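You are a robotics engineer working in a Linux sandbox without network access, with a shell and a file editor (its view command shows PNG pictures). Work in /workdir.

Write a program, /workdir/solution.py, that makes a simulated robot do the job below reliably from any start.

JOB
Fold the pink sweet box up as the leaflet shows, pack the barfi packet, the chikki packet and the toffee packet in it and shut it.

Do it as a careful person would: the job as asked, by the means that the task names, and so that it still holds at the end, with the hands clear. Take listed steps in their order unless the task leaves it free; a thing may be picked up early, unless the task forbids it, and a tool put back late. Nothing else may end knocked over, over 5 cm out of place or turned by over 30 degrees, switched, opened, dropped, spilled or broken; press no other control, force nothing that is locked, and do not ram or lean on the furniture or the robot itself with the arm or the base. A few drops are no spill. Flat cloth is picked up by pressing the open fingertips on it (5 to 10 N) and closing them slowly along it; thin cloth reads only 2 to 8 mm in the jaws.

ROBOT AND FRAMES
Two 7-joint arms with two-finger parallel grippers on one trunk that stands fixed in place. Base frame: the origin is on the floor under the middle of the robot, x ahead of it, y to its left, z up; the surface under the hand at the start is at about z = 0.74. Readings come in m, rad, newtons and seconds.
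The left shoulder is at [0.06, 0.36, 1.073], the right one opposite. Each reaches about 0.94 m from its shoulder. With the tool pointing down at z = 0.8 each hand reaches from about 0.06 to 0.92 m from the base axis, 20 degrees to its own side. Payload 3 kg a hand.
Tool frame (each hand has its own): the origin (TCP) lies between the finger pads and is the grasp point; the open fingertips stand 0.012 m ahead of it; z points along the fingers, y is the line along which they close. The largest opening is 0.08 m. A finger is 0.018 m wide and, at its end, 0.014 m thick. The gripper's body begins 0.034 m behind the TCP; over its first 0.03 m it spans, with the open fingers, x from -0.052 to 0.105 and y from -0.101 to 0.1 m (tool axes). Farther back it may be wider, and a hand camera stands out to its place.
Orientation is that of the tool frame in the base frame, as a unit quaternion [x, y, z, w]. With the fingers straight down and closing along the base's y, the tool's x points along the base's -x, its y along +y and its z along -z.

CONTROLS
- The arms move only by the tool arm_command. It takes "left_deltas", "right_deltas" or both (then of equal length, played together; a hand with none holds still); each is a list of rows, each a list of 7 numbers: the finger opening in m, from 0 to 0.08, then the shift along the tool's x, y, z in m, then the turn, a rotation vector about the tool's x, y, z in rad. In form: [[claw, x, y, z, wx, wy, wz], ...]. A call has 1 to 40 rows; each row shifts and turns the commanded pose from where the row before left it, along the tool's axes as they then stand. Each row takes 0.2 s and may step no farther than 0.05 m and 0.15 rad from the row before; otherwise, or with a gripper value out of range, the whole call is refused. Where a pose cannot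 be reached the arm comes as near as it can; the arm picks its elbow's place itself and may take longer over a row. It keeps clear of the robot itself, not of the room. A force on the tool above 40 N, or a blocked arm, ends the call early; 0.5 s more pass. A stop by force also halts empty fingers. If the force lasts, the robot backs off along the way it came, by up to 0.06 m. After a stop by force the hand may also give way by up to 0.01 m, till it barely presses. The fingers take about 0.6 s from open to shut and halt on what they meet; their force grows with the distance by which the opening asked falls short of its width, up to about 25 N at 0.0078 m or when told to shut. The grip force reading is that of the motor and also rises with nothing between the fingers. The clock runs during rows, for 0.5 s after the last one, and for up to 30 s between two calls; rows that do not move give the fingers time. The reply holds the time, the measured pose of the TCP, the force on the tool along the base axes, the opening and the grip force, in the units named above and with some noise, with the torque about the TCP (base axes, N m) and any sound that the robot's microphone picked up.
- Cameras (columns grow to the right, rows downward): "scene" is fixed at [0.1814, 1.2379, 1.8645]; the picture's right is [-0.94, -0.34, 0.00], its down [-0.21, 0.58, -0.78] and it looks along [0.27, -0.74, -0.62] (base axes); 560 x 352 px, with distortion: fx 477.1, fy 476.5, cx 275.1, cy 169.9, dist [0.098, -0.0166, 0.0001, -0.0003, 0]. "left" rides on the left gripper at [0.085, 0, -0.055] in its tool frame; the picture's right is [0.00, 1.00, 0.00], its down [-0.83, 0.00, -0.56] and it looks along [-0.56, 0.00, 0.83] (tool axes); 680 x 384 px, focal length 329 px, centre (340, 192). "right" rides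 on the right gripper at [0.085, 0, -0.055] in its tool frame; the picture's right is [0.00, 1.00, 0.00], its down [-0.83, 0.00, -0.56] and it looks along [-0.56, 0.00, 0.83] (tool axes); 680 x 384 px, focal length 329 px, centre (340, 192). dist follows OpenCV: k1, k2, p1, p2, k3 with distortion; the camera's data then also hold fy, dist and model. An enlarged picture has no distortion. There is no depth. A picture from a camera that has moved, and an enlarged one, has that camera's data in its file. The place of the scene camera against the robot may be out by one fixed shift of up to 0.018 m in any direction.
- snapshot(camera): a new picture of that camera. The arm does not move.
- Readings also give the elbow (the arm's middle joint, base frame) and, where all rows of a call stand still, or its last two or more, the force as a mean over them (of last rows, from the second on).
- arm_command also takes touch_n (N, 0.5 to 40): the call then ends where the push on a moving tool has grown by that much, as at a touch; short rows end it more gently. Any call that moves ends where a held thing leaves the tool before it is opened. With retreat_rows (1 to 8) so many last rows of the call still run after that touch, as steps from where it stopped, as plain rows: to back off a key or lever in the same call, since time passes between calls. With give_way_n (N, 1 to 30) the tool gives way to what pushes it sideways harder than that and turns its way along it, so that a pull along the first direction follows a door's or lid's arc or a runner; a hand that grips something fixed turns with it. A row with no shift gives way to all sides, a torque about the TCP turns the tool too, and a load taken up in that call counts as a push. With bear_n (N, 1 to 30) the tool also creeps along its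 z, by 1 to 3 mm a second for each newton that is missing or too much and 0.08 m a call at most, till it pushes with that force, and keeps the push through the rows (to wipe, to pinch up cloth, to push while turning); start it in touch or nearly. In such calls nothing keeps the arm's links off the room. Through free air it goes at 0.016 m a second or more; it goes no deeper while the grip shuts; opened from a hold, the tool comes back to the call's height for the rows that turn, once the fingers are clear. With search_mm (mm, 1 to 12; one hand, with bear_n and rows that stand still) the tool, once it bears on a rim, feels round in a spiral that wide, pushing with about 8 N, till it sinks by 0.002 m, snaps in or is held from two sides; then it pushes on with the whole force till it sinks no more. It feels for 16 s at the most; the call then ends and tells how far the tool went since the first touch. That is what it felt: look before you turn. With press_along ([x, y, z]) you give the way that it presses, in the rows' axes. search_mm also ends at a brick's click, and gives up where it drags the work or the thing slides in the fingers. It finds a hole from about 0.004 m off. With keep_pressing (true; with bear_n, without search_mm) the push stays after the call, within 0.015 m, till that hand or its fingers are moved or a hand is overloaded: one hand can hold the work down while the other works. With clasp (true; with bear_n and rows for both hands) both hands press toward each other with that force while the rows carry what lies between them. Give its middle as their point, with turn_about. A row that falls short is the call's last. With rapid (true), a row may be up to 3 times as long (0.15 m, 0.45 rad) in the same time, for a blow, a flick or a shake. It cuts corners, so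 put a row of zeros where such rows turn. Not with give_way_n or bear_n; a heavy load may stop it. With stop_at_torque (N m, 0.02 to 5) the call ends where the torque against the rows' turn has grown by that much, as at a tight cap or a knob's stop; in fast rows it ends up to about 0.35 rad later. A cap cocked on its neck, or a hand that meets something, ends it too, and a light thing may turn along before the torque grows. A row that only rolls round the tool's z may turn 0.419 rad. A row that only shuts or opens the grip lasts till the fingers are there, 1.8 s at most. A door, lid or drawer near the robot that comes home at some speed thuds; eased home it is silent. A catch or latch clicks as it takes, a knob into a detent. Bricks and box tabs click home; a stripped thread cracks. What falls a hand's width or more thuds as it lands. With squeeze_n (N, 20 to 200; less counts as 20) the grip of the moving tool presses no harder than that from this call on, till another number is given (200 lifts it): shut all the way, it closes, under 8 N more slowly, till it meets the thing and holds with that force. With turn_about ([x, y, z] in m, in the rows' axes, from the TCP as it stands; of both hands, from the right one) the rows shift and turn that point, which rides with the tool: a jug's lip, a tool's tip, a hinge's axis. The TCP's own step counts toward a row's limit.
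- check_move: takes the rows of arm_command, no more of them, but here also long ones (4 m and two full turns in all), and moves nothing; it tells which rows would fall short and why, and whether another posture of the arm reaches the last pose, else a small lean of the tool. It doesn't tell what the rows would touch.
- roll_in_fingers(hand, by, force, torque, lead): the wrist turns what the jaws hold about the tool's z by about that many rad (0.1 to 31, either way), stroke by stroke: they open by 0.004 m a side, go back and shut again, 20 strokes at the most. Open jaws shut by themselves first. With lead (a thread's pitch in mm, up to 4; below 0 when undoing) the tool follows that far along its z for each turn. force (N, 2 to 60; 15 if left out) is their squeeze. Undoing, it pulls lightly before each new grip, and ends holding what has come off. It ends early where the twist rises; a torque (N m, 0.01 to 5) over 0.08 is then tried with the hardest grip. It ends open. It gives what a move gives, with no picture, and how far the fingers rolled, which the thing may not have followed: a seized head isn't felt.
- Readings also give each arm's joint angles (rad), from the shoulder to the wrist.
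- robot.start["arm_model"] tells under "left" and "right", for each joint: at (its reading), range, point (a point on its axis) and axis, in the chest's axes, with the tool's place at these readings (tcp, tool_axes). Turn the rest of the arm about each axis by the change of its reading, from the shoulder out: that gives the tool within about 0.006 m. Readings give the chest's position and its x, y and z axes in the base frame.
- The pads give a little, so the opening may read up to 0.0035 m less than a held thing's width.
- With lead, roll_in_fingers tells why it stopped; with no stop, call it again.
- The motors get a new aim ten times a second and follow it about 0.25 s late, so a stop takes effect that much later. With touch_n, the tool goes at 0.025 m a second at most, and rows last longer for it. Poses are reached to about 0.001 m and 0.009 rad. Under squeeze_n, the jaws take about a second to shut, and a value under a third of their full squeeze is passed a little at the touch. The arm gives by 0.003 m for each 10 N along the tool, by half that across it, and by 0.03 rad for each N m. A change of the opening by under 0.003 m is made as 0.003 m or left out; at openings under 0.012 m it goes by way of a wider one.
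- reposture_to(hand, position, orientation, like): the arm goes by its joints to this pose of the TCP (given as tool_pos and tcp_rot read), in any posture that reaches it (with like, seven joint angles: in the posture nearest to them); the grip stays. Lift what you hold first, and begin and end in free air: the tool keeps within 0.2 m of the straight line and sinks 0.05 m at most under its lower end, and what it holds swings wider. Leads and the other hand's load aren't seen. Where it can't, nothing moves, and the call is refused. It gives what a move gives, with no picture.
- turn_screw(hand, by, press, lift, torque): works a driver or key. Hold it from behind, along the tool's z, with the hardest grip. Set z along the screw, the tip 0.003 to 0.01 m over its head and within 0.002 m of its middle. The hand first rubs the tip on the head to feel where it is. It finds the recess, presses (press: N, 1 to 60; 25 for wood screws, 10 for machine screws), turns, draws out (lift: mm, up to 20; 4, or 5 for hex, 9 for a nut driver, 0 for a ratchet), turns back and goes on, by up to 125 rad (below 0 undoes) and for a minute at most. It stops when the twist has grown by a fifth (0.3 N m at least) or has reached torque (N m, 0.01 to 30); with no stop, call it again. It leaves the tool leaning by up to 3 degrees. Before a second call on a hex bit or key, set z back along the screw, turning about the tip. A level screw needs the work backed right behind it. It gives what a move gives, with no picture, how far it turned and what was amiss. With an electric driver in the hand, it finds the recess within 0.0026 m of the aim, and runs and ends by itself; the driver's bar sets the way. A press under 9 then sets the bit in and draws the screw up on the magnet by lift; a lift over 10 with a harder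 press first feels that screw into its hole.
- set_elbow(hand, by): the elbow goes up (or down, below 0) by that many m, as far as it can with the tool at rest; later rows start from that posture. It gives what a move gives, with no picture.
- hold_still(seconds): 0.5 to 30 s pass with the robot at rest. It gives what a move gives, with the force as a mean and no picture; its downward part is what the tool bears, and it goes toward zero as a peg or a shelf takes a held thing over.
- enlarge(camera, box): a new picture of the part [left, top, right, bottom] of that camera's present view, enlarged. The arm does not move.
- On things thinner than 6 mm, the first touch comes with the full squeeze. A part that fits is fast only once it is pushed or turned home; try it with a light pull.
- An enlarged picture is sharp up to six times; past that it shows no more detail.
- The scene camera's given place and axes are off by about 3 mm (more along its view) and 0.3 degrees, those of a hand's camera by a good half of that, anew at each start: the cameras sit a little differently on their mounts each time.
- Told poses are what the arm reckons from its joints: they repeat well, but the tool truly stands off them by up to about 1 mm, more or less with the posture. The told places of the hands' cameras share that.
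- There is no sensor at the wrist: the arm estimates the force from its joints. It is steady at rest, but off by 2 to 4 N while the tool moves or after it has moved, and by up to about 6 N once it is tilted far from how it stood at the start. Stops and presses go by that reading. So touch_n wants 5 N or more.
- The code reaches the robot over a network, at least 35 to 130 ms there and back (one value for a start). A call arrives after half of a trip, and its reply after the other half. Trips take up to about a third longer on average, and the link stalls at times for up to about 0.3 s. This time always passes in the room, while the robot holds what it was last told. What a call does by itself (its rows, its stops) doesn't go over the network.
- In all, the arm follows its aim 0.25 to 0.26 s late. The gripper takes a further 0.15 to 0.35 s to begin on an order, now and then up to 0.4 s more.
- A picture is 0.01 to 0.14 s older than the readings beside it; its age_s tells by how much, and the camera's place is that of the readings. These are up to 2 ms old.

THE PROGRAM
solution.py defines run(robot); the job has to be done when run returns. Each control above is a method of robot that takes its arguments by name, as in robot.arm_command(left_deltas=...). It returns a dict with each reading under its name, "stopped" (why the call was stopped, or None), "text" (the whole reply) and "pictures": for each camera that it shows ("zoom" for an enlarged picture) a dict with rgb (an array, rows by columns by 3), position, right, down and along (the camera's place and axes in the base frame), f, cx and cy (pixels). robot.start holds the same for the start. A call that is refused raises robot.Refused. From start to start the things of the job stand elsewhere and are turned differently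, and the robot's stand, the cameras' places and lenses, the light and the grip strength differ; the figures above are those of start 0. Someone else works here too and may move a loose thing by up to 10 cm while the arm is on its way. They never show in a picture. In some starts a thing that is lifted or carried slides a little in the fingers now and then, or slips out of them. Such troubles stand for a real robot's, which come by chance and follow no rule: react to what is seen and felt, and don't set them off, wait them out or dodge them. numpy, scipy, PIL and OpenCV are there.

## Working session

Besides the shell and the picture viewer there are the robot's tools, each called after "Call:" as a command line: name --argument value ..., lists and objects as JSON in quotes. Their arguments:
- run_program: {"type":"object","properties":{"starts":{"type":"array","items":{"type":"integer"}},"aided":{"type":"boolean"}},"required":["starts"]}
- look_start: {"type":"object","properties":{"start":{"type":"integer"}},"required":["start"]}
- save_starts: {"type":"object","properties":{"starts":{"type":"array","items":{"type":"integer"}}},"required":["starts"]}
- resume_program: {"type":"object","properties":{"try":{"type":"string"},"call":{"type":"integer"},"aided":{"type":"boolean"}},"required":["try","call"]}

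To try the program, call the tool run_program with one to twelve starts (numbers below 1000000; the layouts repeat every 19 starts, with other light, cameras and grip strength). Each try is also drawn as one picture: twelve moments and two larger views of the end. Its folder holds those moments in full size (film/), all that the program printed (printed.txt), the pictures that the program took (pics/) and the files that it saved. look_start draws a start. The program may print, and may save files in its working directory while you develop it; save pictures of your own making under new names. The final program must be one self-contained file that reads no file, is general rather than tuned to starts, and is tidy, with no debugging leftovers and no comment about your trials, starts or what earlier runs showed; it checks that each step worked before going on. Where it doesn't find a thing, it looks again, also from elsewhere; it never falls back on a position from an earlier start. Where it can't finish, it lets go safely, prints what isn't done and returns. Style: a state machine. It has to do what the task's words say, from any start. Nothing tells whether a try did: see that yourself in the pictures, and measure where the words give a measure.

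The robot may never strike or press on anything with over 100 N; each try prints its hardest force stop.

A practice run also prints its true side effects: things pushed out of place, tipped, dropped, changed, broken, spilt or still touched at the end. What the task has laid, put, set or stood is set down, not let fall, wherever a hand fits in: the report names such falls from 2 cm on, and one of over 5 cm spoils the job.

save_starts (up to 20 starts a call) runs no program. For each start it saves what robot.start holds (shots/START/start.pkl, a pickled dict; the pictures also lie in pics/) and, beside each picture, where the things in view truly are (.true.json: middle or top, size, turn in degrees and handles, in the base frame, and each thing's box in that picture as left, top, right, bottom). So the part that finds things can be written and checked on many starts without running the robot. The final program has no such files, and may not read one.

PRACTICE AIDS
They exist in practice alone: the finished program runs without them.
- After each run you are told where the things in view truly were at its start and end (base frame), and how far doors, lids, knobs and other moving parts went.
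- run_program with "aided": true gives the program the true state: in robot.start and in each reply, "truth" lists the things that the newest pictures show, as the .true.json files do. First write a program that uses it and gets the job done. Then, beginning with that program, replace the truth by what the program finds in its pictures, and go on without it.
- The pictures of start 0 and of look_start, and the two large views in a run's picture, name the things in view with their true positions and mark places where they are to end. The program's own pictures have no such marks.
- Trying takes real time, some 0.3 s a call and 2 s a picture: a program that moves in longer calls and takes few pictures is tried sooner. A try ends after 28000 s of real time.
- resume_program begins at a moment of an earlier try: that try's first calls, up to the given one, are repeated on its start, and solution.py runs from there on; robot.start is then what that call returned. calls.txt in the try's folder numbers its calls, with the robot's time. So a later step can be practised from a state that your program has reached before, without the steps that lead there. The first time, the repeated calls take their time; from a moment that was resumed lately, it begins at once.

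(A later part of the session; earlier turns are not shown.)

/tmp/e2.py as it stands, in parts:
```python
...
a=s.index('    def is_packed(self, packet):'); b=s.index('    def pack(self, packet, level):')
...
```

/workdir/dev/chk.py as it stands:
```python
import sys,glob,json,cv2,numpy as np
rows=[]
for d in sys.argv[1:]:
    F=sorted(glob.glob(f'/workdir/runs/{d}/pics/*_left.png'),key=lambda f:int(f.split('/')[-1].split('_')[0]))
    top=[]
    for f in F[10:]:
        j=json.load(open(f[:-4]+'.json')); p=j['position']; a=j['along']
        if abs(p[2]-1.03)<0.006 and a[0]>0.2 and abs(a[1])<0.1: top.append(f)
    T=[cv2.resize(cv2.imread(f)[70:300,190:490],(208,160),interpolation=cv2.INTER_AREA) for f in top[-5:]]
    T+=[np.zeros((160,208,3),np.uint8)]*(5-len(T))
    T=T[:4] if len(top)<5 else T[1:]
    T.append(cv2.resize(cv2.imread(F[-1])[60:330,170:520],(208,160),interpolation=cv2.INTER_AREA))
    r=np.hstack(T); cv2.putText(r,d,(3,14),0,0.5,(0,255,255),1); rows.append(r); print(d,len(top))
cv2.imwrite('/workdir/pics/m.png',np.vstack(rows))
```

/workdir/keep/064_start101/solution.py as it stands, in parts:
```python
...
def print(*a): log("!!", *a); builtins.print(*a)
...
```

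Call:
run_program --starts '[210,211,212,213,214,215,216,217,218]'

```text
start 210: the program ran to its end; ended at 1067 s after 656 calls; force stops 0; side effects: none; picture: runs/073_start210/film.png
truly, at the start (base frame, m): pink sweet box middle [0.513, 0.113, 0.741], turned -117.0 degrees; barfi packet middle [0.475, -0.242, 0.758], turned -129.0 degrees; pink sweet box inside top [0.517, 0.111, 0.743], turned -117.0 degrees; chikki packet middle [0.541, -0.295, 0.758], turned -129.0 degrees; toffee packet middle [0.607, -0.348, 0.758], turned -129.0 degrees; sweets board middle [0.541, -0.295, 0.745], turned -129.0 degrees; pink sweet box left back ear middle [0.643, 0.175, 0.741], turned to 0.0 degrees (shut 90.0, open 0.0); sweet box leaflet middle [0.895, 0.166, 0.873], turned -78.0 degrees; pink sweet box left lid wing middle [0.72, 0.129, 0.741], turned to 0.0 degrees (shut 90.0, open 0.0); pink sweet box left outer wall middle [0.572, 0.228, 0.741], turned to -0.0 degrees (shut 90.0, open 0.0); pink sweet box left wall top middle [0.589, 0.263, 0.741], turned to 0.0 degrees (shut 90.0, open 0.0); pink sweet box left inner wall middle [0.607, 0.297, 0.741], turned to 0.0 degrees (shut 90.0, open 0.0); pink sweet box back wall middle [0.593, 0.073, 0.741], turned to -0.0 degrees (shut 90.0, open 0.0); pink sweet box lid middle [0.671, 0.033, 0.741], turned to -0.0 degrees (shut 90.0, open 0.0); pink sweet box right lid wing middle [0.622, -0.064, 0.741], turned to 0.0 degrees (shut 90.0, open 0.0); pink sweet box tuck flap middle [0.746, -0.005, 0.741], turned to -0.0 degrees (shut 90.0, open 0.0)
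truly, at the end (base frame, m): pink sweet box right wall top middle [0.545, 0.072, 0.813], turned to 90.1 degrees (shut 90.0, open 0.0); pink sweet box left wall top middle [0.529, 0.252, 0.813], turned to 90.2 degrees (shut 90.0, open 0.0); pink sweet box right outer wall middle [0.545, 0.069, 0.777], turned to 89.6 degrees (shut 90.0, open 0.0); pink sweet box right lid wing middle [0.546, 0.081, 0.784], turned to 90.9 degrees (shut 90.0, open 0.0); pink sweet box left lid wing middle [0.532, 0.244, 0.784], turned to 90.4 degrees (shut 90.0, open 0.0); pink sweet box left outer wall middle [0.529, 0.255, 0.777], turned to 89.6 degrees (shut 90.0, open 0.0); pink sweet box right inner wall middle [0.545, 0.076, 0.778], turned to 89.4 degrees (shut 90.0, open 0.0); pink sweet box left inner wall middle [0.529, 0.248, 0.778], turned to 89.2 degrees (shut 90.0, open 0.0); pink sweet box lid middle [0.537, 0.162, 0.81], turned to 91.5 degrees (shut 90.0, open 0.0); pink sweet box back wall middle [0.59, 0.167, 0.777], turned to 91.0 degrees (shut 90.0, open 0.0); pink sweet box front wall middle [0.483, 0.157, 0.777], turned to 89.3 degrees (shut 90.0, open 0.0); pink sweet box tuck flap middle [0.486, 0.157, 0.776], turned to 88.1 degrees (shut 90.0, open 0.0); sweets board middle [0.54, -0.295, 0.745], turned -129.0 degrees; sweet box leaflet middle [0.895, 0.166, 0.873], turned -78.0 degrees
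truly, parts that move: pink sweet box left back ear turns from 90 (shut) to 0 (open) degrees: 0 at the start, -36.3 to 145.7 on the way, 89.5 at the end; pink sweet box left lid wing turns from 90 (shut) to 0 (open) degrees: 0 at the start, -1.4 to 153.9 on the way, 90.4 at the end; pink sweet box left outer wall turns from 90 (shut) to 0 (open) degrees: -0 at the start, -0 to 90.4 on the way, 89.6 at the end; pink sweet box left wall top turns from 90 (shut) to 0 (open) degrees: 0 at the start, 0 to 99.2 on the way, 90.2 at the end; pink sweet box left inner wall turns from 90 (shut) to 0 (open) degrees: 0 at the start, 0 to 105.5 on the way, 89.2 at the end; pink sweet box back wall turns from 90 (shut) to 0 (open) degrees: -0 at the start, -0 to 150.4 on the way, 91 at the end; pink sweet box lid turns from 90 (shut) to 0 (open) degrees: -0 at the start, -107.6 to 91.5 on the way, 91.5 at the end; pink sweet box right lid wing turns from 90 (shut) to 0 (open) degrees: 0 at the start, -1.6 to 154.6 on the way, 90.9 at the end
pack the toffee packet: a move was stopped: stopped in row 14 (right hand): the held thing left the tool; the commanded pose is now the measured one
pack the toffee packet: the fingers had no room beside the toffee packet
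pack the toffee packet: the fingers had no room beside the toffee packet
pack the toffee packet: the fingers had no room beside the toffee packet
The box is packed and shut.

start 211: the program ran to its end; ended at 995 s after 582 calls; force stops 1, the hardest at 40 N; side effects: none; picture: runs/073_start211/film.png
truly, at the start (base frame, m): pink sweet box middle [0.531, 0.116, 0.741], turned -90.0 degrees; barfi packet middle [0.737, -0.143, 0.758], turned 172.0 degrees; pink sweet box inside top [0.535, 0.116, 0.743], turned -90.0 degrees; chikki packet middle [0.726, -0.227, 0.758], turned 172.0 degrees; toffee packet middle [0.714, -0.311, 0.758], turned 172.0 degrees; pink sweet box left back ear middle [0.619, 0.23, 0.741], turned to 0.0 degrees (shut 90.0, open 0.0); pink sweet box left outer wall middle [0.531, 0.245, 0.741], turned to -0.0 degrees (shut 90.0, open 0.0); pink sweet box left wall top middle [0.531, 0.284, 0.741], turned to 0.0 degrees (shut 90.0, open 0.0); pink sweet box back wall middle [0.621, 0.116, 0.741], turned to -0.0 degrees (shut 90.0, open 0.0); pink sweet box left inner wall middle [0.531, 0.322, 0.741], turned to 0.0 degrees (shut 90.0, open 0.0); pink sweet box left lid wing middle [0.708, 0.225, 0.741], turned to 0.0 degrees (shut 90.0, open 0.0); pink sweet box left front ear middle [0.443, 0.229, 0.741], turned to -0.0 degrees (shut 90.0, open 0.0); pink sweet box lid middle [0.709, 0.116, 0.741], turned to -0.0 degrees (shut 90.0, open 0.0); pink sweet box front wall middle [0.442, 0.116, 0.741], turned to -0.0 degrees (shut 90.0, open 0.0); pink sweet box right inner wall middle [0.532, -0.09, 0.741], turned to 0.0 degrees (shut 90.0, open 0.0); pink sweet box right wall top middle [0.532, -0.052,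 0.741], turned to 0.0 degrees (shut 90.0, open 0.0)
truly, at the end (base frame, m): pink sweet box right wall top middle [0.559, 0.075, 0.813], turned to 89.2 degrees (shut 90.0, open 0.0); pink sweet box left wall top middle [0.549, 0.255, 0.813], turned to 89.4 degrees (shut 90.0, open 0.0); pink sweet box right lid wing middle [0.56, 0.083, 0.784], turned to 90.8 degrees (shut 90.0, open 0.0); pink sweet box right outer wall middle [0.559, 0.071, 0.777], turned to 89.6 degrees (shut 90.0, open 0.0); pink sweet box left lid wing middle [0.551, 0.247, 0.784], turned to 90.0 degrees (shut 90.0, open 0.0); pink sweet box left outer wall middle [0.549, 0.258, 0.777], turned to 89.6 degrees (shut 90.0, open 0.0); pink sweet box right inner wall middle [0.559, 0.079, 0.778], turned to 90.2 degrees (shut 90.0, open 0.0); pink sweet box left inner wall middle [0.55, 0.251, 0.778], turned to 90.0 degrees (shut 90.0, open 0.0); pink sweet box lid middle [0.554, 0.165, 0.811], turned to 91.1 degrees (shut 90.0, open 0.0); pink sweet box back wall middle [0.607, 0.168, 0.777], turned to 91.0 degrees (shut 90.0, open 0.0); pink sweet box tuck flap middle [0.503, 0.162, 0.777], turned to 88.6 degrees (shut 90.0, open 0.0); pink sweet box front wall middle [0.5, 0.162, 0.777], turned to 89.3 degrees (shut 90.0, open 0.0); sweets board middle [0.726, -0.227, 0.745], turned 172.0 degrees
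truly, parts that move: pink sweet box left back ear turns from 90 (shut) to 0 (open) degrees: 0 at the start, -27.8 to 149 on the way, 89.5 at the end; pink sweet box left outer wall turns from 90 (shut) to 0 (open) degrees: -0 at the start, -0 to 90.4 on the way, 89.6 at the end; pink sweet box left wall top turns from 90 (shut) to 0 (open) degrees: 0 at the start, -0.1 to 99.2 on the way, 89.4 at the end; pink sweet box back wall turns from 90 (shut) to 0 (open) degrees: -0 at the start, -0 to 148 on the way, 91 at the end; pink sweet box left inner wall turns from 90 (shut) to 0 (open) degrees: 0 at the start, 0 to 103.2 on the way, 90 at the end; pink sweet box left lid wing turns from 90 (shut) to 0 (open) degrees: 0 at the start, -1.4 to 153.1 on the way, 90 at the end; pink sweet box left front ear turns from 90 (shut) to 0 (open) degrees: -0 at the start, -10.8 to 146.8 on the way, 89.5 at the end; pink sweet box lid turns from 90 (shut) to 0 (open) degrees: -0 at the start, -104.9 to 91.1 on the way, 91.1 at the end
lift the front wall: a move was stopped: stopped in row 2 (left hand): the force on the tool passed its limit at 40 N (the readings are from after the stop); the commanded pose is now the measured one
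The box is packed and shut.

start 212: the program ran to its end; ended at 884 s after 528 calls; force stops 0; side effects: none; picture: runs/073_start212/film.png
truly, at the start (base frame, m): pink sweet box middle [0.527, 0.127, 0.741], turned -86.0 degrees; barfi packet middle [0.584, -0.203, 0.758], turned -175.0 degrees; pink sweet box inside top [0.531, 0.128, 0.743], turned -86.0 degrees; chikki packet middle [0.592, -0.287, 0.758], turned -175.0 degrees; toffee packet middle [0.599, -0.372, 0.758], turned -175.0 degrees; pink sweet box back wall middle [0.617, 0.133, 0.741], turned to -0.0 degrees (shut 90.0, open 0.0); pink sweet box lid middle [0.704, 0.139, 0.741], turned to -0.0 degrees (shut 90.0, open 0.0); pink sweet box right back ear middle [0.622, 0.019, 0.741], turned to 0.0 degrees (shut 90.0, open 0.0); pink sweet box right lid wing middle [0.711, 0.031, 0.741], turned to 0.0 degrees (shut 90.0, open 0.0); pink sweet box left back ear middle [0.608, 0.247, 0.741], turned to 0.0 degrees (shut 90.0, open 0.0); pink sweet box left lid wing middle [0.697, 0.247, 0.741], turned to 0.0 degrees (shut 90.0, open 0.0); pink sweet box right outer wall middle [0.536, -0.001, 0.741], turned to -0.0 degrees (shut 90.0, open 0.0); pink sweet box tuck flap middle [0.788, 0.145, 0.741], turned to -0.0 degrees (shut 90.0, open 0.0); pink sweet box left outer wall middle [0.519, 0.256, 0.741], turned to -0.0 degrees (shut 90.0, open 0.0); pink sweet box right wall top middle [0.538, -0.04, 0.741], turned to 0.0 degrees (shut 90.0, open 0.0); pink sweet box front wall middle [0.438, 0.122, 0.741], turned to 0.0 degrees (shut 90.0, open 0.0)
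truly, at the end (base frame, m): pink sweet box right wall top middle [0.561, 0.072, 0.813], turned to 89.9 degrees (shut 90.0, open 0.0); pink sweet box left wall top middle [0.547, 0.251, 0.813], turned to 89.8 degrees (shut 90.0, open 0.0); pink sweet box right lid wing middle [0.562, 0.079, 0.785], turned to 89.2 degrees (shut 90.0, open 0.0); pink sweet box right outer wall middle [0.561, 0.068, 0.777], turned to 89.6 degrees (shut 90.0, open 0.0); pink sweet box left lid wing middle [0.549, 0.243, 0.785], turned to 90.5 degrees (shut 90.0, open 0.0); pink sweet box left outer wall middle [0.547, 0.255, 0.777], turned to 89.6 degrees (shut 90.0, open 0.0); pink sweet box right inner wall middle [0.56, 0.075, 0.778], turned to 89.5 degrees (shut 90.0, open 0.0); pink sweet box left inner wall middle [0.547, 0.248, 0.778], turned to 89.7 degrees (shut 90.0, open 0.0); pink sweet box lid middle [0.554, 0.162, 0.811], turned to 90.8 degrees (shut 90.0, open 0.0); pink sweet box back wall middle [0.607, 0.166, 0.777], turned to 91.1 degrees (shut 90.0, open 0.0); pink sweet box tuck flap middle [0.502, 0.158, 0.777], turned to 88.9 degrees (shut 90.0, open 0.0); pink sweet box front wall middle [0.499, 0.157, 0.777], turned to 89.3 degrees (shut 90.0, open 0.0); sweets board middle [0.592, -0.287, 0.745], turned -175.0 degrees; sweet box leaflet middle [0.941, 0.141, 0.873], turned -85.0 degrees
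truly, parts that move: pink sweet box back wall turns from 90 (shut) to 0 (open) degrees: -0 at the start, -0 to 148.2 on the way, 91.1 at the end; pink sweet box lid turns from 90 (shut) to 0 (open) degrees: -0 at the start, -105.8 to 90.8 on the way, 90.8 at the end; pink sweet box right back ear turns from 90 (shut) to 0 (open) degrees: 0 at the start, -27.8 to 147.7 on the way, 89.5 at the end; pink sweet box right lid wing turns from 90 (shut) to 0 (open) degrees: 0 at the start, -1.5 to 153.6 on the way, 89.2 at the end; pink sweet box left back ear turns from 90 (shut) to 0 (open) degrees: 0 at the start, -27.8 to 146.1 on the way, 89.5 at the end; pink sweet box left lid wing turns from 90 (shut) to 0 (open) degrees: 0 at the start, -1.5 to 154.1 on the way, 90.5 at the end; pink sweet box right outer wall turns from 90 (shut) to 0 (open) degrees: -0 at the start, -0.1 to 90.4 on the way, 89.6 at the end; pink sweet box tuck flap turns from 90 (shut) to 0 (open) degrees: -0 at the start, -0.9 to 129.6 on the way, 88.9 at the end
The box is packed and shut.

start 213: the program ran to its end; ended at 923 s after 529 calls; force stops 0; side effects: none; picture: runs/073_start213/film.png
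truly, at the start (base frame, m): pink sweet box middle [0.425, 0.073, 0.741], turned -80.0 degrees; barfi packet middle [0.611, -0.385, 0.758], turned 11.0 degrees; pink sweet box inside top [0.429, 0.074, 0.743], turned -80.0 degrees; chikki packet middle [0.595, -0.302, 0.758], turned 11.0 degrees; toffee packet middle [0.579, -0.218, 0.758], turned 11.0 degrees; sweet box leaflet middle [0.84, 0.086, 0.873], turned -91.0 degrees; pink sweet box tuck flap middle [0.683, 0.119, 0.741], turned to -0.0 degrees (shut 90.0, open 0.0); pink sweet box lid middle [0.6, 0.104, 0.741], turned to -0.0 degrees (shut 90.0, open 0.0); pink sweet box left lid wing middle [0.58, 0.211, 0.741], turned to 0.0 degrees (shut 90.0, open 0.0); sweets board middle [0.595, -0.302, 0.745], turned 11.0 degrees; pink sweet box back wall middle [0.513, 0.089, 0.741], turned to -0.0 degrees (shut 90.0, open 0.0); pink sweet box right lid wing middle [0.618, -0.002, 0.741], turned to 0.0 degrees (shut 90.0, open 0.0); pink sweet box left back ear middle [0.492, 0.201, 0.741], turned to 0.0 degrees (shut 90.0, open 0.0); pink sweet box right back ear middle [0.532, -0.023, 0.741], turned to 0.0 degrees (shut 90.0, open 0.0); pink sweet box left outer wall middle [0.402, 0.2, 0.741], turned to -0.0 degrees (shut 90.0, open 0.0); pink sweet box right inner wall middle [0.461, -0.13, 0.741], turned to 0.0 degrees (shut 90.0, open 0.0)
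truly, at the end (base frame, m): pink sweet box right wall top middle [0.526, 0.073, 0.813], turned to 90.2 degrees (shut 90.0, open 0.0); pink sweet box left wall top middle [0.507, 0.252, 0.813], turned to 89.8 degrees (shut 90.0, open 0.0); pink sweet box right lid wing middle [0.527, 0.081, 0.785], turned to 90.5 degrees (shut 90.0, open 0.0); pink sweet box right outer wall middle [0.526, 0.069, 0.777], turned to 89.6 degrees (shut 90.0, open 0.0); pink sweet box left lid wing middle [0.509, 0.243, 0.785], turned to 91.2 degrees (shut 90.0, open 0.0); pink sweet box left outer wall middle [0.507, 0.255, 0.777], turned to 89.6 degrees (shut 90.0, open 0.0); pink sweet box right inner wall middle [0.526, 0.076, 0.778], turned to 89.2 degrees (shut 90.0, open 0.0); pink sweet box left inner wall middle [0.507, 0.248, 0.778], turned to 89.7 degrees (shut 90.0, open 0.0); pink sweet box lid middle [0.517, 0.162, 0.811], turned to 90.4 degrees (shut 90.0, open 0.0); pink sweet box back wall middle [0.57, 0.168, 0.777], turned to 91.0 degrees (shut 90.0, open 0.0); pink sweet box tuck flap middle [0.465, 0.157, 0.778], turned to 89.2 degrees (shut 90.0, open 0.0); pink sweet box front wall middle [0.462, 0.157, 0.777], turned to 89.3 degrees (shut 90.0, open 0.0); sweets board middle [0.595, -0.302, 0.745], turned 11.0 degrees; sweet box leaflet middle [0.84, 0.086, 0.873], turned -91.0 degrees
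truly, parts that move: pink sweet box tuck flap turns from 90 (shut) to 0 (open) degrees: -0 at the start, -2.1 to 129.9 on the way, 89.2 at the end; pink sweet box lid turns from 90 (shut) to 0 (open) degrees: -0 at the start, -106.5 to 90.4 on the way, 90.4 at the end; pink sweet box left lid wing turns from 90 (shut) to 0 (open) degrees: 0 at the start, -1.3 to 154.9 on the way, 91.2 at the end; pink sweet box back wall turns from 90 (shut) to 0 (open) degrees: -0 at the start, -0 to 148.7 on the way, 91 at the end; pink sweet box right lid wing turns from 90 (shut) to 0 (open) degrees: 0 at the start, -1.4 to 155 on the way, 90.5 at the end; pink sweet box left back ear turns from 90 (shut) to 0 (open) degrees: 0 at the start, -29.4 to 148.6 on the way, 89.5 at the end; pink sweet box right back ear turns from 90 (shut) to 0 (open) degrees: 0 at the start, -29.4 to 146.7 on the way, 89.5 at the end; pink sweet box left outer wall turns from 90 (shut) to 0 (open) degrees: -0 at the start, -0 to 90.4 on the way, 89.6 at the end
The box is packed and shut.

start 214: the program ran to its end; ended at 873 s after 532 calls; force stops 0; side effects: none; picture: runs/073_start214/film.png
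truly, at the start (base frame, m): pink sweet box middle [0.436, 0.131, 0.741], turned -97.0 degrees; barfi packet middle [0.441, -0.342, 0.758], turned -39.0 degrees; pink sweet box inside top [0.44, 0.131, 0.743], turned -97.0 degrees; chikki packet middle [0.494, -0.276, 0.758], turned -39.0 degrees; toffee packet middle [0.547, -0.209, 0.758], turned -39.0 degrees; pink sweet box lid middle [0.612, 0.108, 0.741], turned to -0.0 degrees (shut 90.0, open 0.0); pink sweet box left lid wing middle [0.626, 0.216, 0.741], turned to 0.0 degrees (shut 90.0, open 0.0); pink sweet box back wall middle [0.525, 0.12, 0.741], turned to -0.0 degrees (shut 90.0, open 0.0); pink sweet box left back ear middle [0.539, 0.233, 0.741], turned to 0.0 degrees (shut 90.0, open 0.0); pink sweet box tuck flap middle [0.696, 0.097, 0.741], turned to -0.0 degrees (shut 90.0, open 0.0); pink sweet box right lid wing middle [0.598, 0.001, 0.741], turned to 0.0 degrees (shut 90.0, open 0.0); pink sweet box right back ear middle [0.509, 0.007, 0.741], turned to 0.0 degrees (shut 90.0, open 0.0); pink sweet box left outer wall middle [0.453, 0.259, 0.741], turned to -0.0 degrees (shut 90.0, open 0.0); pink sweet box left wall top middle [0.458, 0.298, 0.741], turned to 0.0 degrees (shut 90.0, open 0.0); pink sweet box left inner wall middle [0.463, 0.336, 0.741], turned to 0.0 degrees (shut 90.0, open 0.0); pink sweet box right outer wall middle [0.42, 0.003, 0.741], turned to -0.0 degrees (shut 90.0, open 0.0)
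truly, at the end (base frame, m): pink sweet box right wall top middle [0.557, 0.072, 0.813], turned to 89.0 degrees (shut 90.0, open 0.0); pink sweet box left wall top middle [0.541, 0.251, 0.813], turned to 89.1 degrees (shut 90.0, open 0.0); pink sweet box right lid wing middle [0.558, 0.08, 0.784], turned to 89.6 degrees (shut 90.0, open 0.0); pink sweet box right outer wall middle [0.557, 0.068, 0.777], turned to 89.6 degrees (shut 90.0, open 0.0); pink sweet box left lid wing middle [0.544, 0.243, 0.784], turned to 90.1 degrees (shut 90.0, open 0.0); pink sweet box left outer wall middle [0.541, 0.255, 0.777], turned to 89.6 degrees (shut 90.0, open 0.0); pink sweet box right inner wall middle [0.557, 0.075, 0.778], turned to 90.4 degrees (shut 90.0, open 0.0); pink sweet box left inner wall middle [0.541, 0.248, 0.778], turned to 90.4 degrees (shut 90.0, open 0.0); pink sweet box lid middle [0.549, 0.161, 0.81], turned to 91.4 degrees (shut 90.0, open 0.0); pink sweet box back wall middle [0.602, 0.166, 0.777], turned to 91.1 degrees (shut 90.0, open 0.0); pink sweet box front wall middle [0.495, 0.157, 0.777], turned to 89.3 degrees (shut 90.0, open 0.0); pink sweet box tuck flap middle [0.498, 0.157, 0.776], turned to 88.3 degrees (shut 90.0, open 0.0); sweets board middle [0.494, -0.276, 0.745], turned -39.0 degrees; sweet box leaflet middle [0.887, 0.058, 0.873], turned -104.0 degrees
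truly, parts that move: pink sweet box lid turns from 90 (shut) to 0 (open) degrees: -0 at the start, -106.3 to 91.4 on the way, 91.4 at the end; pink sweet box left lid wing turns from 90 (shut) to 0 (open) degrees: 0 at the start, -1.2 to 156.5 on the way, 90.1 at the end; pink sweet box back wall turns from 90 (shut) to 0 (open) degrees: -0 at the start, -0 to 149.9 on the way, 91.1 at the end; pink sweet box left back ear turns from 90 (shut) to 0 (open) degrees: 0 at the start, -34.2 to 146.5 on the way, 89.5 at the end; pink sweet box tuck flap turns from 90 (shut) to 0 (open) degrees: -0 at the start, -1 to 129.4 on the way, 88.3 at the end; pink sweet box right lid wing turns from 90 (shut) to 0 (open) degrees: 0 at the start, -1.5 to 155.2 on the way, 89.6 at the end; pink sweet box right back ear turns from 90 (shut) to 0 (open) degrees: 0 at the start, -34.2 to 148.4 on the way, 89.5 at the end; pink sweet box left outer wall turns from 90 (shut) to 0 (open) degrees: -0 at the start, -0 to 90.4 on the way, 89.6 at the end
The box is packed and shut.

start 215: the program ran to its end; ended at 913 s after 560 calls; force stops 0; side effects: none; picture: runs/073_start215/film.png
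truly, at the start (base frame, m): pink sweet box middle [0.612, 0.23, 0.741], turned -43.0 degrees; barfi packet middle [0.692, -0.379, 0.758], turned 15.0 degrees; pink sweet box inside top [0.615, 0.233, 0.743], turned -43.0 degrees; chikki packet middle [0.67, -0.297, 0.758], turned 15.0 degrees; toffee packet middle [0.648, -0.215, 0.758], turned 15.0 degrees; pink sweet box front wall middle [0.551, 0.165, 0.741], turned to 0.0 degrees (shut 90.0, open 0.0); pink sweet box left front ear middle [0.469, 0.244, 0.741], turned to -0.0 degrees (shut 90.0, open 0.0); pink sweet box right front ear middle [0.635, 0.088, 0.741], turned to -0.0 degrees (shut 90.0, open 0.0); sweets board middle [0.67, -0.297, 0.745], turned 15.0 degrees; pink sweet box left outer wall middle [0.519, 0.319, 0.741], turned to -0.0 degrees (shut 90.0, open 0.0); pink sweet box right outer wall middle [0.706, 0.141, 0.741], turned to -0.0 degrees (shut 90.0, open 0.0); pink sweet box left wall top middle [0.491, 0.345, 0.741], turned to 0.0 degrees (shut 90.0, open 0.0); pink sweet box back wall middle [0.674, 0.295, 0.741], turned to -0.0 degrees (shut 90.0, open 0.0); pink sweet box right wall top middle [0.734, 0.114, 0.741], turned to 0.0 degrees (shut 90.0, open 0.0); pink sweet box left inner wall middle [0.463, 0.372, 0.741], turned to 0.0 degrees (shut 90.0, open 0.0); pink sweet box left back ear middle [0.59, 0.372, 0.741], turned to 0.0 degrees (shut 90.0, open 0.0)
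truly, at the end (base frame, m): pink sweet box right wall top middle [0.556, 0.071, 0.813], turned to 88.8 degrees (shut 90.0, open 0.0); pink sweet box left wall top middle [0.536, 0.25, 0.813], turned to 89.3 degrees (shut 90.0, open 0.0); pink sweet box right lid wing middle [0.556, 0.079, 0.785], turned to 89.2 degrees (shut 90.0, open 0.0); pink sweet box right outer wall middle [0.556, 0.067, 0.777], turned to 89.6 degrees (shut 90.0, open 0.0); pink sweet box left lid wing middle [0.538, 0.242, 0.785], turned to 90.4 degrees (shut 90.0, open 0.0); pink sweet box left outer wall middle [0.535, 0.253, 0.777], turned to 89.6 degrees (shut 90.0, open 0.0); pink sweet box right inner wall middle [0.555, 0.074, 0.778], turned to 90.6 degrees (shut 90.0, open 0.0); pink sweet box left inner wall middle [0.536, 0.246, 0.778], turned to 90.1 degrees (shut 90.0, open 0.0); pink sweet box lid middle [0.546, 0.16, 0.811], turned to 90.6 degrees (shut 90.0, open 0.0); pink sweet box back wall middle [0.599, 0.166, 0.777], turned to 91.0 degrees (shut 90.0, open 0.0); pink sweet box tuck flap middle [0.494, 0.155, 0.778], turned to 89.1 degrees (shut 90.0, open 0.0); pink sweet box front wall middle [0.491, 0.154, 0.777], turned to 89.3 degrees (shut 90.0, open 0.0); sweets board middle [0.67, -0.297, 0.745], turned 15.0 degrees; sweet box leaflet middle [0.97, 0.044, 0.873], turned -105.0 degrees
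truly, parts that move: pink sweet box front wall turns from 90 (shut) to 0 (open) degrees: 0 at the start, 0 to 140.1 on the way, 89.3 at the end; pink sweet box left front ear turns from 90 (shut) to 0 (open) degrees: -0 at the start, -7.5 to 147.5 on the way, 89.5 at the end; pink sweet box right front ear turns from 90 (shut) to 0 (open) degrees: -0 at the start, -7.5 to 148 on the way, 89.5 at the end; pink sweet box left outer wall turns from 90 (shut) to 0 (open) degrees: -0 at the start, -0 to 90.4 on the way, 89.6 at the end; pink sweet box right outer wall turns from 90 (shut) to 0 (open) degrees: -0 at the start, -0 to 90.4 on the way, 89.6 at the end; pink sweet box left wall top turns from 90 (shut) to 0 (open) degrees: 0 at the start, 0 to 99.2 on the way, 89.3 at the end; pink sweet box back wall turns from 90 (shut) to 0 (open) degrees: -0 at the start, -0 to 148.5 on the way, 91 at the end; pink sweet box right wall top turns from 90 (shut) to 0 (open) degrees: 0 at the start, -0.3 to 99.2 on the way, 88.8 at the end
The box is packed and shut.

start 216: the program ran to its end; ended at 980 s after 590 calls; force stops 0; side effects: none; picture: runs/073_start216/film.png
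truly, at the start (base frame, m): pink sweet box middle [0.571, 0.001, 0.741], turned -103.0 degrees; barfi packet middle [0.555, -0.308, 0.758], turned -153.0 degrees; pink sweet box inside top [0.575, 0.0, 0.743], turned -103.0 degrees; chikki packet middle [0.594, -0.384, 0.758], turned -153.0 degrees; toffee packet middle [0.632, -0.46, 0.758], turned -153.0 degrees; pink sweet box front wall middle [0.484, 0.021, 0.741], turned to 0.0 degrees (shut 90.0, open 0.0); pink sweet box right front ear middle [0.461, -0.091, 0.741], turned to -0.0 degrees (shut 90.0, open 0.0); pink sweet box right outer wall middle [0.543, -0.125, 0.741], turned to -0.0 degrees (shut 90.0, open 0.0); pink sweet box back wall middle [0.659, -0.018, 0.741], turned to -0.0 degrees (shut 90.0, open 0.0); pink sweet box left front ear middle [0.51, 0.131, 0.741], turned to -0.0 degrees (shut 90.0, open 0.0); pink sweet box left outer wall middle [0.6, 0.127, 0.741], turned to -0.0 degrees (shut 90.0, open 0.0); pink sweet box right back ear middle [0.633, -0.129, 0.741], turned to 0.0 degrees (shut 90.0, open 0.0); pink sweet box right wall top middle [0.535, -0.163, 0.741], turned to 0.0 degrees (shut 90.0, open 0.0); sweets board middle [0.594, -0.384, 0.745], turned -153.0 degrees; pink sweet box left back ear middle [0.682, 0.093, 0.741], turned to 0.0 degrees (shut 90.0, open 0.0); pink sweet box left wall top middle [0.608, 0.165, 0.741], turned to 0.0 degrees (shut 90.0, open 0.0)
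truly, at the end (base frame, m): pink sweet box right wall top middle [0.552, 0.074, 0.813], turned to 88.7 degrees (shut 90.0, open 0.0); pink sweet box left wall top middle [0.539, 0.254, 0.813], turned to 89.4 degrees (shut 90.0, open 0.0); pink sweet box right lid wing middle [0.552, 0.082, 0.786], turned to 91.3 degrees (shut 90.0, open 0.0); pink sweet box right outer wall middle [0.552, 0.07, 0.777], turned to 89.6 degrees (shut 90.0, open 0.0); pink sweet box left lid wing middle [0.54, 0.246, 0.786], turned to 89.1 degrees (shut 90.0, open 0.0); pink sweet box right inner wall middle [0.552, 0.077, 0.778], turned to 90.7 degrees (shut 90.0, open 0.0); pink sweet box left outer wall middle [0.539, 0.257, 0.777], turned to 89.6 degrees (shut 90.0, open 0.0); pink sweet box left inner wall middle [0.539, 0.25, 0.778], turned to 90.1 degrees (shut 90.0, open 0.0); pink sweet box lid middle [0.546, 0.164, 0.813], turned to 88.8 degrees (shut 90.0, open 0.0); pink sweet box tuck flap middle [0.494, 0.16, 0.781], turned to 90.9 degrees (shut 90.0, open 0.0); pink sweet box back wall middle [0.599, 0.167, 0.777], turned to 91.0 degrees (shut 90.0, open 0.0); pink sweet box front wall middle [0.491, 0.16, 0.777], turned to 89.3 degrees (shut 90.0, open 0.0); sweets board middle [0.594, -0.384, 0.745], turned -153.0 degrees
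truly, parts that move: pink sweet box front wall turns from 90 (shut) to 0 (open) degrees: 0 at the start, 0 to 141.1 on the way, 89.3 at the end; pink sweet box right front ear turns from 90 (shut) to 0 (open) degrees: -0 at the start, -1 to 148.7 on the way, 89.5 at the end; pink sweet box right outer wall turns from 90 (shut) to 0 (open) degrees: -0 at the start, -0 to 90.4 on the way, 89.6 at the end; pink sweet box back wall turns from 90 (shut) to 0 (open) degrees: -0 at the start, -0 to 148.6 on the way, 91 at the end; pink sweet box left front ear turns from 90 (shut) to 0 (open) degrees: -0 at the start, -9.6 to 146.2 on the way, 89.5 at the end; pink sweet box left outer wall turns from 90 (shut) to 0 (open) degrees: -0 at the start, -0 to 90.4 on the way, 89.6 at the end; pink sweet box right back ear turns from 90 (shut) to 0 (open) degrees: 0 at the start, -28.7 to 147.8 on the way, 89.5 at the end; pink sweet box right wall top turns from 90 (shut) to 0 (open) degrees: 0 at the start, -0.2 to 99.2 on the way, 88.7 at the end
pack the toffee packet: the toffee packet has been moved
The box is packed and shut.

start 217: the program ran to its end; ended at 917 s after 537 calls; force stops 0; side effects: none; picture: runs/073_start217/film.png
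truly, at the start (base frame, m): pink sweet box middle [0.537, -0.013, 0.741], turned -97.0 degrees; barfi packet middle [0.653, -0.377, 0.758], turned -83.0 degrees; pink sweet box inside top [0.541, -0.014, 0.743], turned -97.0 degrees; chikki packet middle [0.738, -0.366, 0.758], turned -83.0 degrees; toffee packet middle [0.822, -0.355, 0.758], turned -83.0 degrees; pink sweet box left outer wall middle [0.552, 0.115, 0.741], turned to -0.0 degrees (shut 90.0, open 0.0); pink sweet box left front ear middle [0.463, 0.11, 0.741], turned to -0.0 degrees (shut 90.0, open 0.0); pink sweet box left wall top middle [0.556, 0.154, 0.741], turned to 0.0 degrees (shut 90.0, open 0.0); pink sweet box front wall middle [0.448, -0.003, 0.741], turned to -0.0 degrees (shut 90.0, open 0.0); pink sweet box left back ear middle [0.638, 0.09, 0.741], turned to 0.0 degrees (shut 90.0, open 0.0); pink sweet box left inner wall middle [0.561, 0.191, 0.741], turned to 0.0 degrees (shut 90.0, open 0.0); pink sweet box back wall middle [0.626, -0.024, 0.741], turned to -0.0 degrees (shut 90.0, open 0.0); pink sweet box right front ear middle [0.436, -0.116, 0.741], turned to -0.0 degrees (shut 90.0, open 0.0); pink sweet box right inner wall middle [0.513, -0.218, 0.741], turned to 0.0 degrees (shut 90.0, open 0.0); pink sweet box right outer wall middle [0.522, -0.141, 0.741], turned to -0.0 degrees (shut 90.0, open 0.0); pink sweet box left lid wing middle [0.725, 0.074, 0.741], turned to 0.0 degrees (shut 90.0, open 0.0)
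truly, at the end (base frame, m): pink sweet box right wall top middle [0.554, 0.073, 0.813], turned to 89.8 degrees (shut 90.0, open 0.0); pink sweet box left wall top middle [0.542, 0.253, 0.813], turned to 90.3 degrees (shut 90.0, open 0.0); pink sweet box right lid wing middle [0.554, 0.081, 0.786], turned to 90.1 degrees (shut 90.0, open 0.0); pink sweet box right outer wall middle [0.554, 0.069, 0.777], turned to 89.6 degrees (shut 90.0, open 0.0); pink sweet box left lid wing middle [0.543, 0.244, 0.786], turned to 90.2 degrees (shut 90.0, open 0.0); pink sweet box right inner wall middle [0.554, 0.076, 0.778], turned to 89.6 degrees (shut 90.0, open 0.0); pink sweet box left outer wall middle [0.541, 0.256, 0.777], turned to 89.6 degrees (shut 90.0, open 0.0); pink sweet box left inner wall middle [0.542, 0.249, 0.778], turned to 89.1 degrees (shut 90.0, open 0.0); pink sweet box lid middle [0.548, 0.163, 0.812], turned to 89.2 degrees (shut 90.0, open 0.0); pink sweet box tuck flap middle [0.496, 0.159, 0.78], turned to 90.5 degrees (shut 90.0, open 0.0); pink sweet box back wall middle [0.601, 0.166, 0.777], turned to 91.0 degrees (shut 90.0, open 0.0); pink sweet box front wall middle [0.493, 0.159, 0.777], turned to 89.3 degrees (shut 90.0, open 0.0); sweets board middle [0.738, -0.366, 0.745], turned -83.0 degrees; sweet box leaflet middle [0.984, -0.012, 0.873], turned -88.0 degrees
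truly, parts that move: pink sweet box left outer wall turns from 90 (shut) to 0 (open) degrees: -0 at the start, -0 to 90.4 on the way, 89.6 at the end; pink sweet box left front ear turns from 90 (shut) to 0 (open) degrees: -0 at the start, -7.7 to 147.3 on the way, 89.5 at the end; pink sweet box left wall top turns from 90 (shut) to 0 (open) degrees: 0 at the start, 0 to 99.3 on the way, 90.3 at the end; pink sweet box front wall turns from 90 (shut) to 0 (open) degrees: -0 at the start, -0 to 140.2 on the way, 89.3 at the end; pink sweet box left back ear turns from 90 (shut) to 0 (open) degrees: 0 at the start, -29.1 to 148.7 on the way, 89.5 at the end; pink sweet box left inner wall turns from 90 (shut) to 0 (open) degrees: 0 at the start, 0 to 101.8 on the way, 89.1 at the end; pink sweet box back wall turns from 90 (shut) to 0 (open) degrees: -0 at the start, -0 to 148.7 on the way, 91 at the end; pink sweet box right front ear turns from 90 (shut) to 0 (open) degrees: -0 at the start, -7.7 to 149 on the way, 89.5 at the end
The box is packed and shut.

start 218: the program ran to its end; ended at 897 s after 538 calls; force stops 0; side effects: none; picture: runs/073_start218/film.png
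truly, at the start (base frame, m): pink sweet box middle [0.506, 0.162, 0.741], turned -46.0 degrees; barfi packet middle [0.426, -0.218, 0.758], turned -147.0 degrees; pink sweet box inside top [0.509, 0.165, 0.743], turned -46.0 degrees; chikki packet middle [0.472, -0.29, 0.758], turned -147.0 degrees; toffee packet middle [0.518, -0.361, 0.758], turned -147.0 degrees; sweet box leaflet middle [0.84, 0.029, 0.873], turned -99.0 degrees; pink sweet box right back ear middle [0.649, 0.141, 0.741], turned to 0.0 degrees (shut 90.0, open 0.0); pink sweet box right lid wing middle [0.709, 0.207, 0.741], turned to 0.0 degrees (shut 90.0, open 0.0); sweets board middle [0.472, -0.29, 0.745], turned -147.0 degrees; pink sweet box right outer wall middle [0.596, 0.069, 0.741], turned to -0.0 degrees (shut 90.0, open 0.0); pink sweet box right wall top middle [0.623, 0.041, 0.741], turned to 0.0 degrees (shut 90.0, open 0.0); pink sweet box right inner wall middle [0.649, 0.013, 0.741], turned to 0.0 degrees (shut 90.0, open 0.0); pink sweet box back wall middle [0.571, 0.224, 0.741], turned to -0.0 degrees (shut 90.0, open 0.0); pink sweet box lid middle [0.635, 0.285, 0.741], turned to -0.0 degrees (shut 90.0, open 0.0); pink sweet box right front ear middle [0.522, 0.019, 0.741], turned to -0.0 degrees (shut 90.0, open 0.0); pink sweet box tuck flap middle [0.695, 0.343, 0.741], turned to -0.0 degrees (shut 90.0, open 0.0)
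truly, at the end (base frame, m): pink sweet box right wall top middle [0.541, 0.073, 0.813], turned to 88.8 degrees (shut 90.0, open 0.0); pink sweet box left wall top middle [0.526, 0.253, 0.813], turned to 89.4 degrees (shut 90.0, open 0.0); pink sweet box right lid wing middle [0.542, 0.081, 0.785], turned to 89.2 degrees (shut 90.0, open 0.0); pink sweet box left lid wing middle [0.528, 0.245, 0.785], turned to 90.6 degrees (shut 90.0, open 0.0); pink sweet box right outer wall middle [0.541, 0.07, 0.777], turned to 89.6 degrees (shut 90.0, open 0.0); pink sweet box left outer wall middle [0.526, 0.257, 0.777], turned to 89.6 degrees (shut 90.0, open 0.0); pink sweet box right inner wall middle [0.541, 0.077, 0.778], turned to 90.6 degrees (shut 90.0, open 0.0); pink sweet box left inner wall middle [0.527, 0.25, 0.778], turned to 90.0 degrees (shut 90.0, open 0.0); pink sweet box lid middle [0.534, 0.163, 0.811], turned to 90.5 degrees (shut 90.0, open 0.0); pink sweet box back wall middle [0.587, 0.168, 0.777], turned to 91.0 degrees (shut 90.0, open 0.0); pink sweet box tuck flap middle [0.482, 0.159, 0.778], turned to 89.2 degrees (shut 90.0, open 0.0); pink sweet box front wall middle [0.479, 0.159, 0.777], turned to 89.3 degrees (shut 90.0, open 0.0); sweet box leaflet middle [0.84, 0.029, 0.873], turned -99.0 degrees; sweets board middle [0.472, -0.29, 0.745], turned -147.0 degrees
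truly, parts that move: pink sweet box right back ear turns from 90 (shut) to 0 (open) degrees: 0 at the start, -27.8 to 147.2 on the way, 89.5 at the end; pink sweet box right lid wing turns from 90 (shut) to 0 (open) degrees: 0 at the start, -1.5 to 154.2 on the way, 89.2 at the end; pink sweet box right outer wall turns from 90 (shut) to 0 (open) degrees: -0 at the start, -0 to 90.4 on the way, 89.6 at the end; pink sweet box right wall top turns from 90 (shut) to 0 (open) degrees: 0 at the start, -0.2 to 99.4 on the way, 88.8 at the end; pink sweet box right inner wall turns from 90 (shut) to 0 (open) degrees: 0 at the start, 0 to 105.8 on the way, 90.6 at the end; pink sweet box back wall turns from 90 (shut) to 0 (open) degrees: -0 at the start, -0 to 148.2 on the way, 91 at the end; pink sweet box lid turns from 90 (shut) to 0 (open) degrees: -0 at the start, -105.6 to 90.5 on the way, 90.5 at the end; pink sweet box right front ear turns from 90 (shut) to 0 (open) degrees: -0 at the start, -10.4 to 147.4 on the way, 89.5 at the end
The box is packed and shut.
```

```bash
cd /workdir; cmp solution.py dev/final_072.py && echo same; ls runs/073_start210 runs/073_start210/pics | head -12; python3 dev/chk.py 073_start21{0,1,2,3,4,5,6,7,8}
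```

```text
same
runs/073_start210:
calls.txt
film
film.png
pics
printed.txt
solution.py

runs/073_start210/pics:
000_left.json
000_left.png
000_right.json
073_start210 7
073_start211 3
073_start212 3
073_start213 3
073_start214 3
073_start215 3
073_start216 4
073_start217 3
073_start218 3
```

View /workdir/pics/m.png

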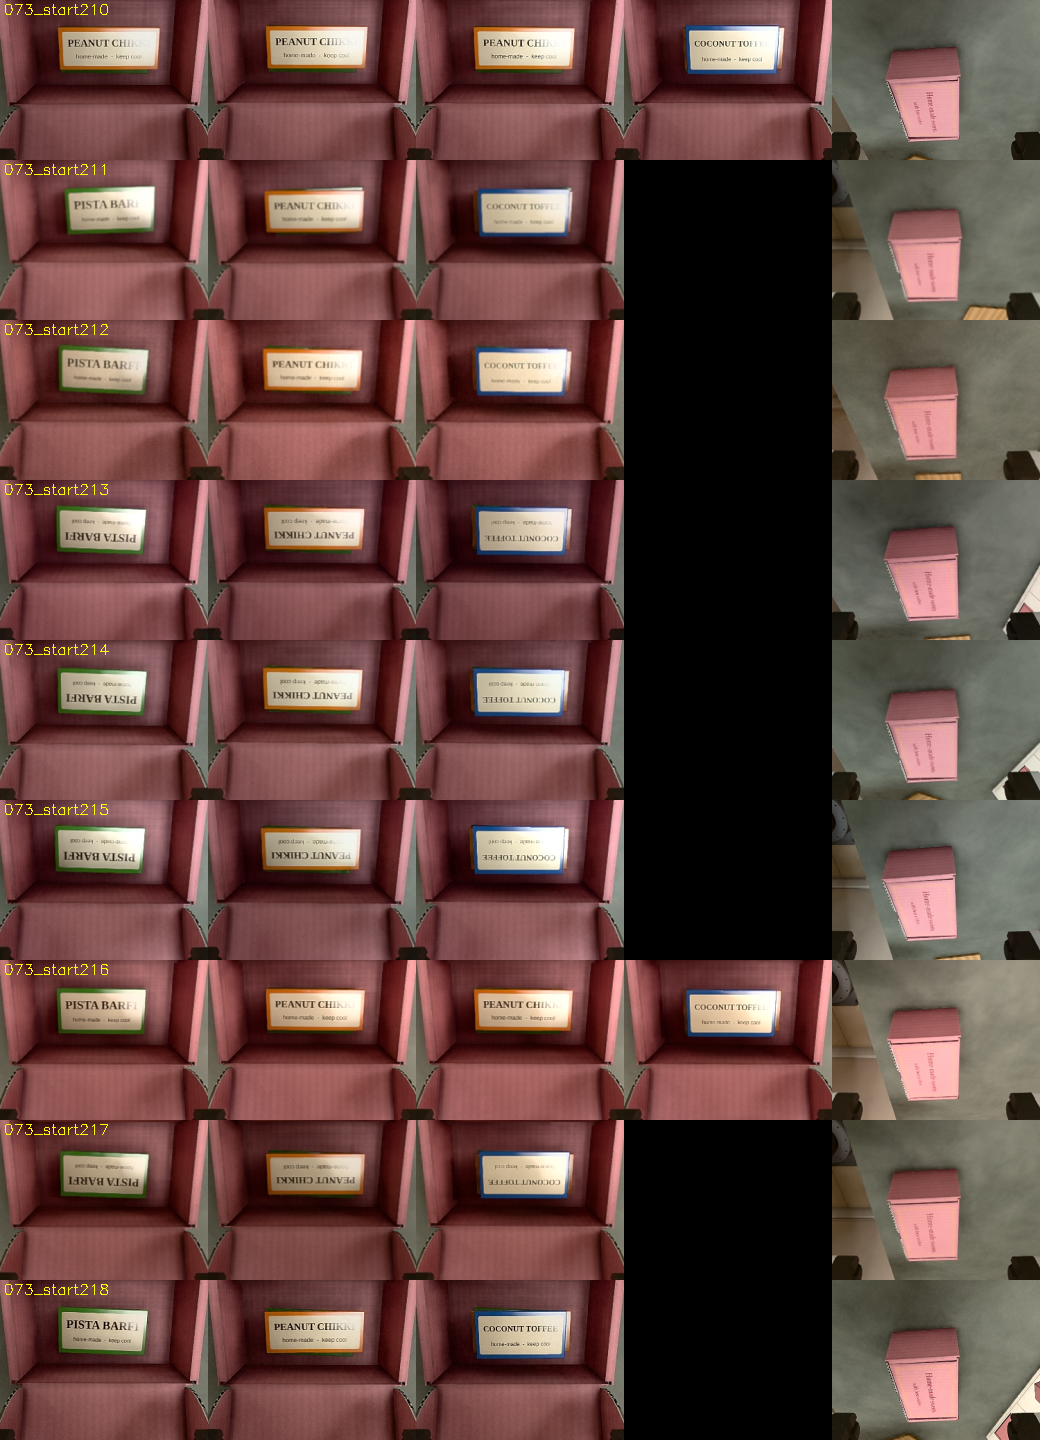

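```bash
cd /workdir && python3 - <<'E'
import ast,re,collections
s=open('solution.py').read(); t=ast.parse(s)
words=collections.Counter(re.findall(r'[A-Za-z_]\w*',s))
names=[n.name for n in ast.walk(t) if isinstance(n,(ast.FunctionDef,ast.ClassDef))]
names+=[x.id for n in t.body if isinstance(n,ast.Assign) for tg in n.targets for x in ast.walk(tg) if isinstance(x,ast.Name)]
names+=[a.asname or a.name for n in t.body if isinstance(n,(ast.Import,ast.ImportFrom)) for a in n.names]
print('used once:',[n for n in names if words[n]<2])
print('suspicious:',re.findall(r'.*(?:\bopen\(|pickle|json|truth|imwrite|imread|debug|trial|TODO|start \d).*',s))
print('comments:',[l.strip() for l in s.split('\n') if '#' in l and '-----' not in l])
print('prints:',[l.strip() for l in s.split('\n') if 'print(' in l]); print('longest line',max(map(len,s.split('\n'))))
E
cat runs/073_start210/printed.txt | cut -c1-120
```

```text
used once: ['run', 'on_level', 'WALL_V']
suspicious: []
comments: ['# Card springs back by about 60 degrees, so each crease is overfolded and held for a while.', "# ear angle: turn of the hand, its lean, height, radius, opening, outward lean, back wall's angle", "# lid's angle, flap's angle, lean of the hand", '# ---- looking', '# ---- holding the box', '# ---- the tray', '# ---- the lid', '# ---- the packets']
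prints: ['print(f"Not done: {\', \'.join(undone)}." if undone else "The box is packed and shut.")', 'print(f"{step.name if step else \'finish\'}: {trouble}")']
longest line 118
pack the toffee packet: a move was stopped: stopped in row 14 (right hand): the held thing left the tool; the commanded 
pack the toffee packet: the fingers had no room beside the toffee packet
pack the toffee packet: the fingers had no room beside the toffee packet
pack the toffee packet: the fingers had no room beside the toffee packet
The box is packed and shut.
```

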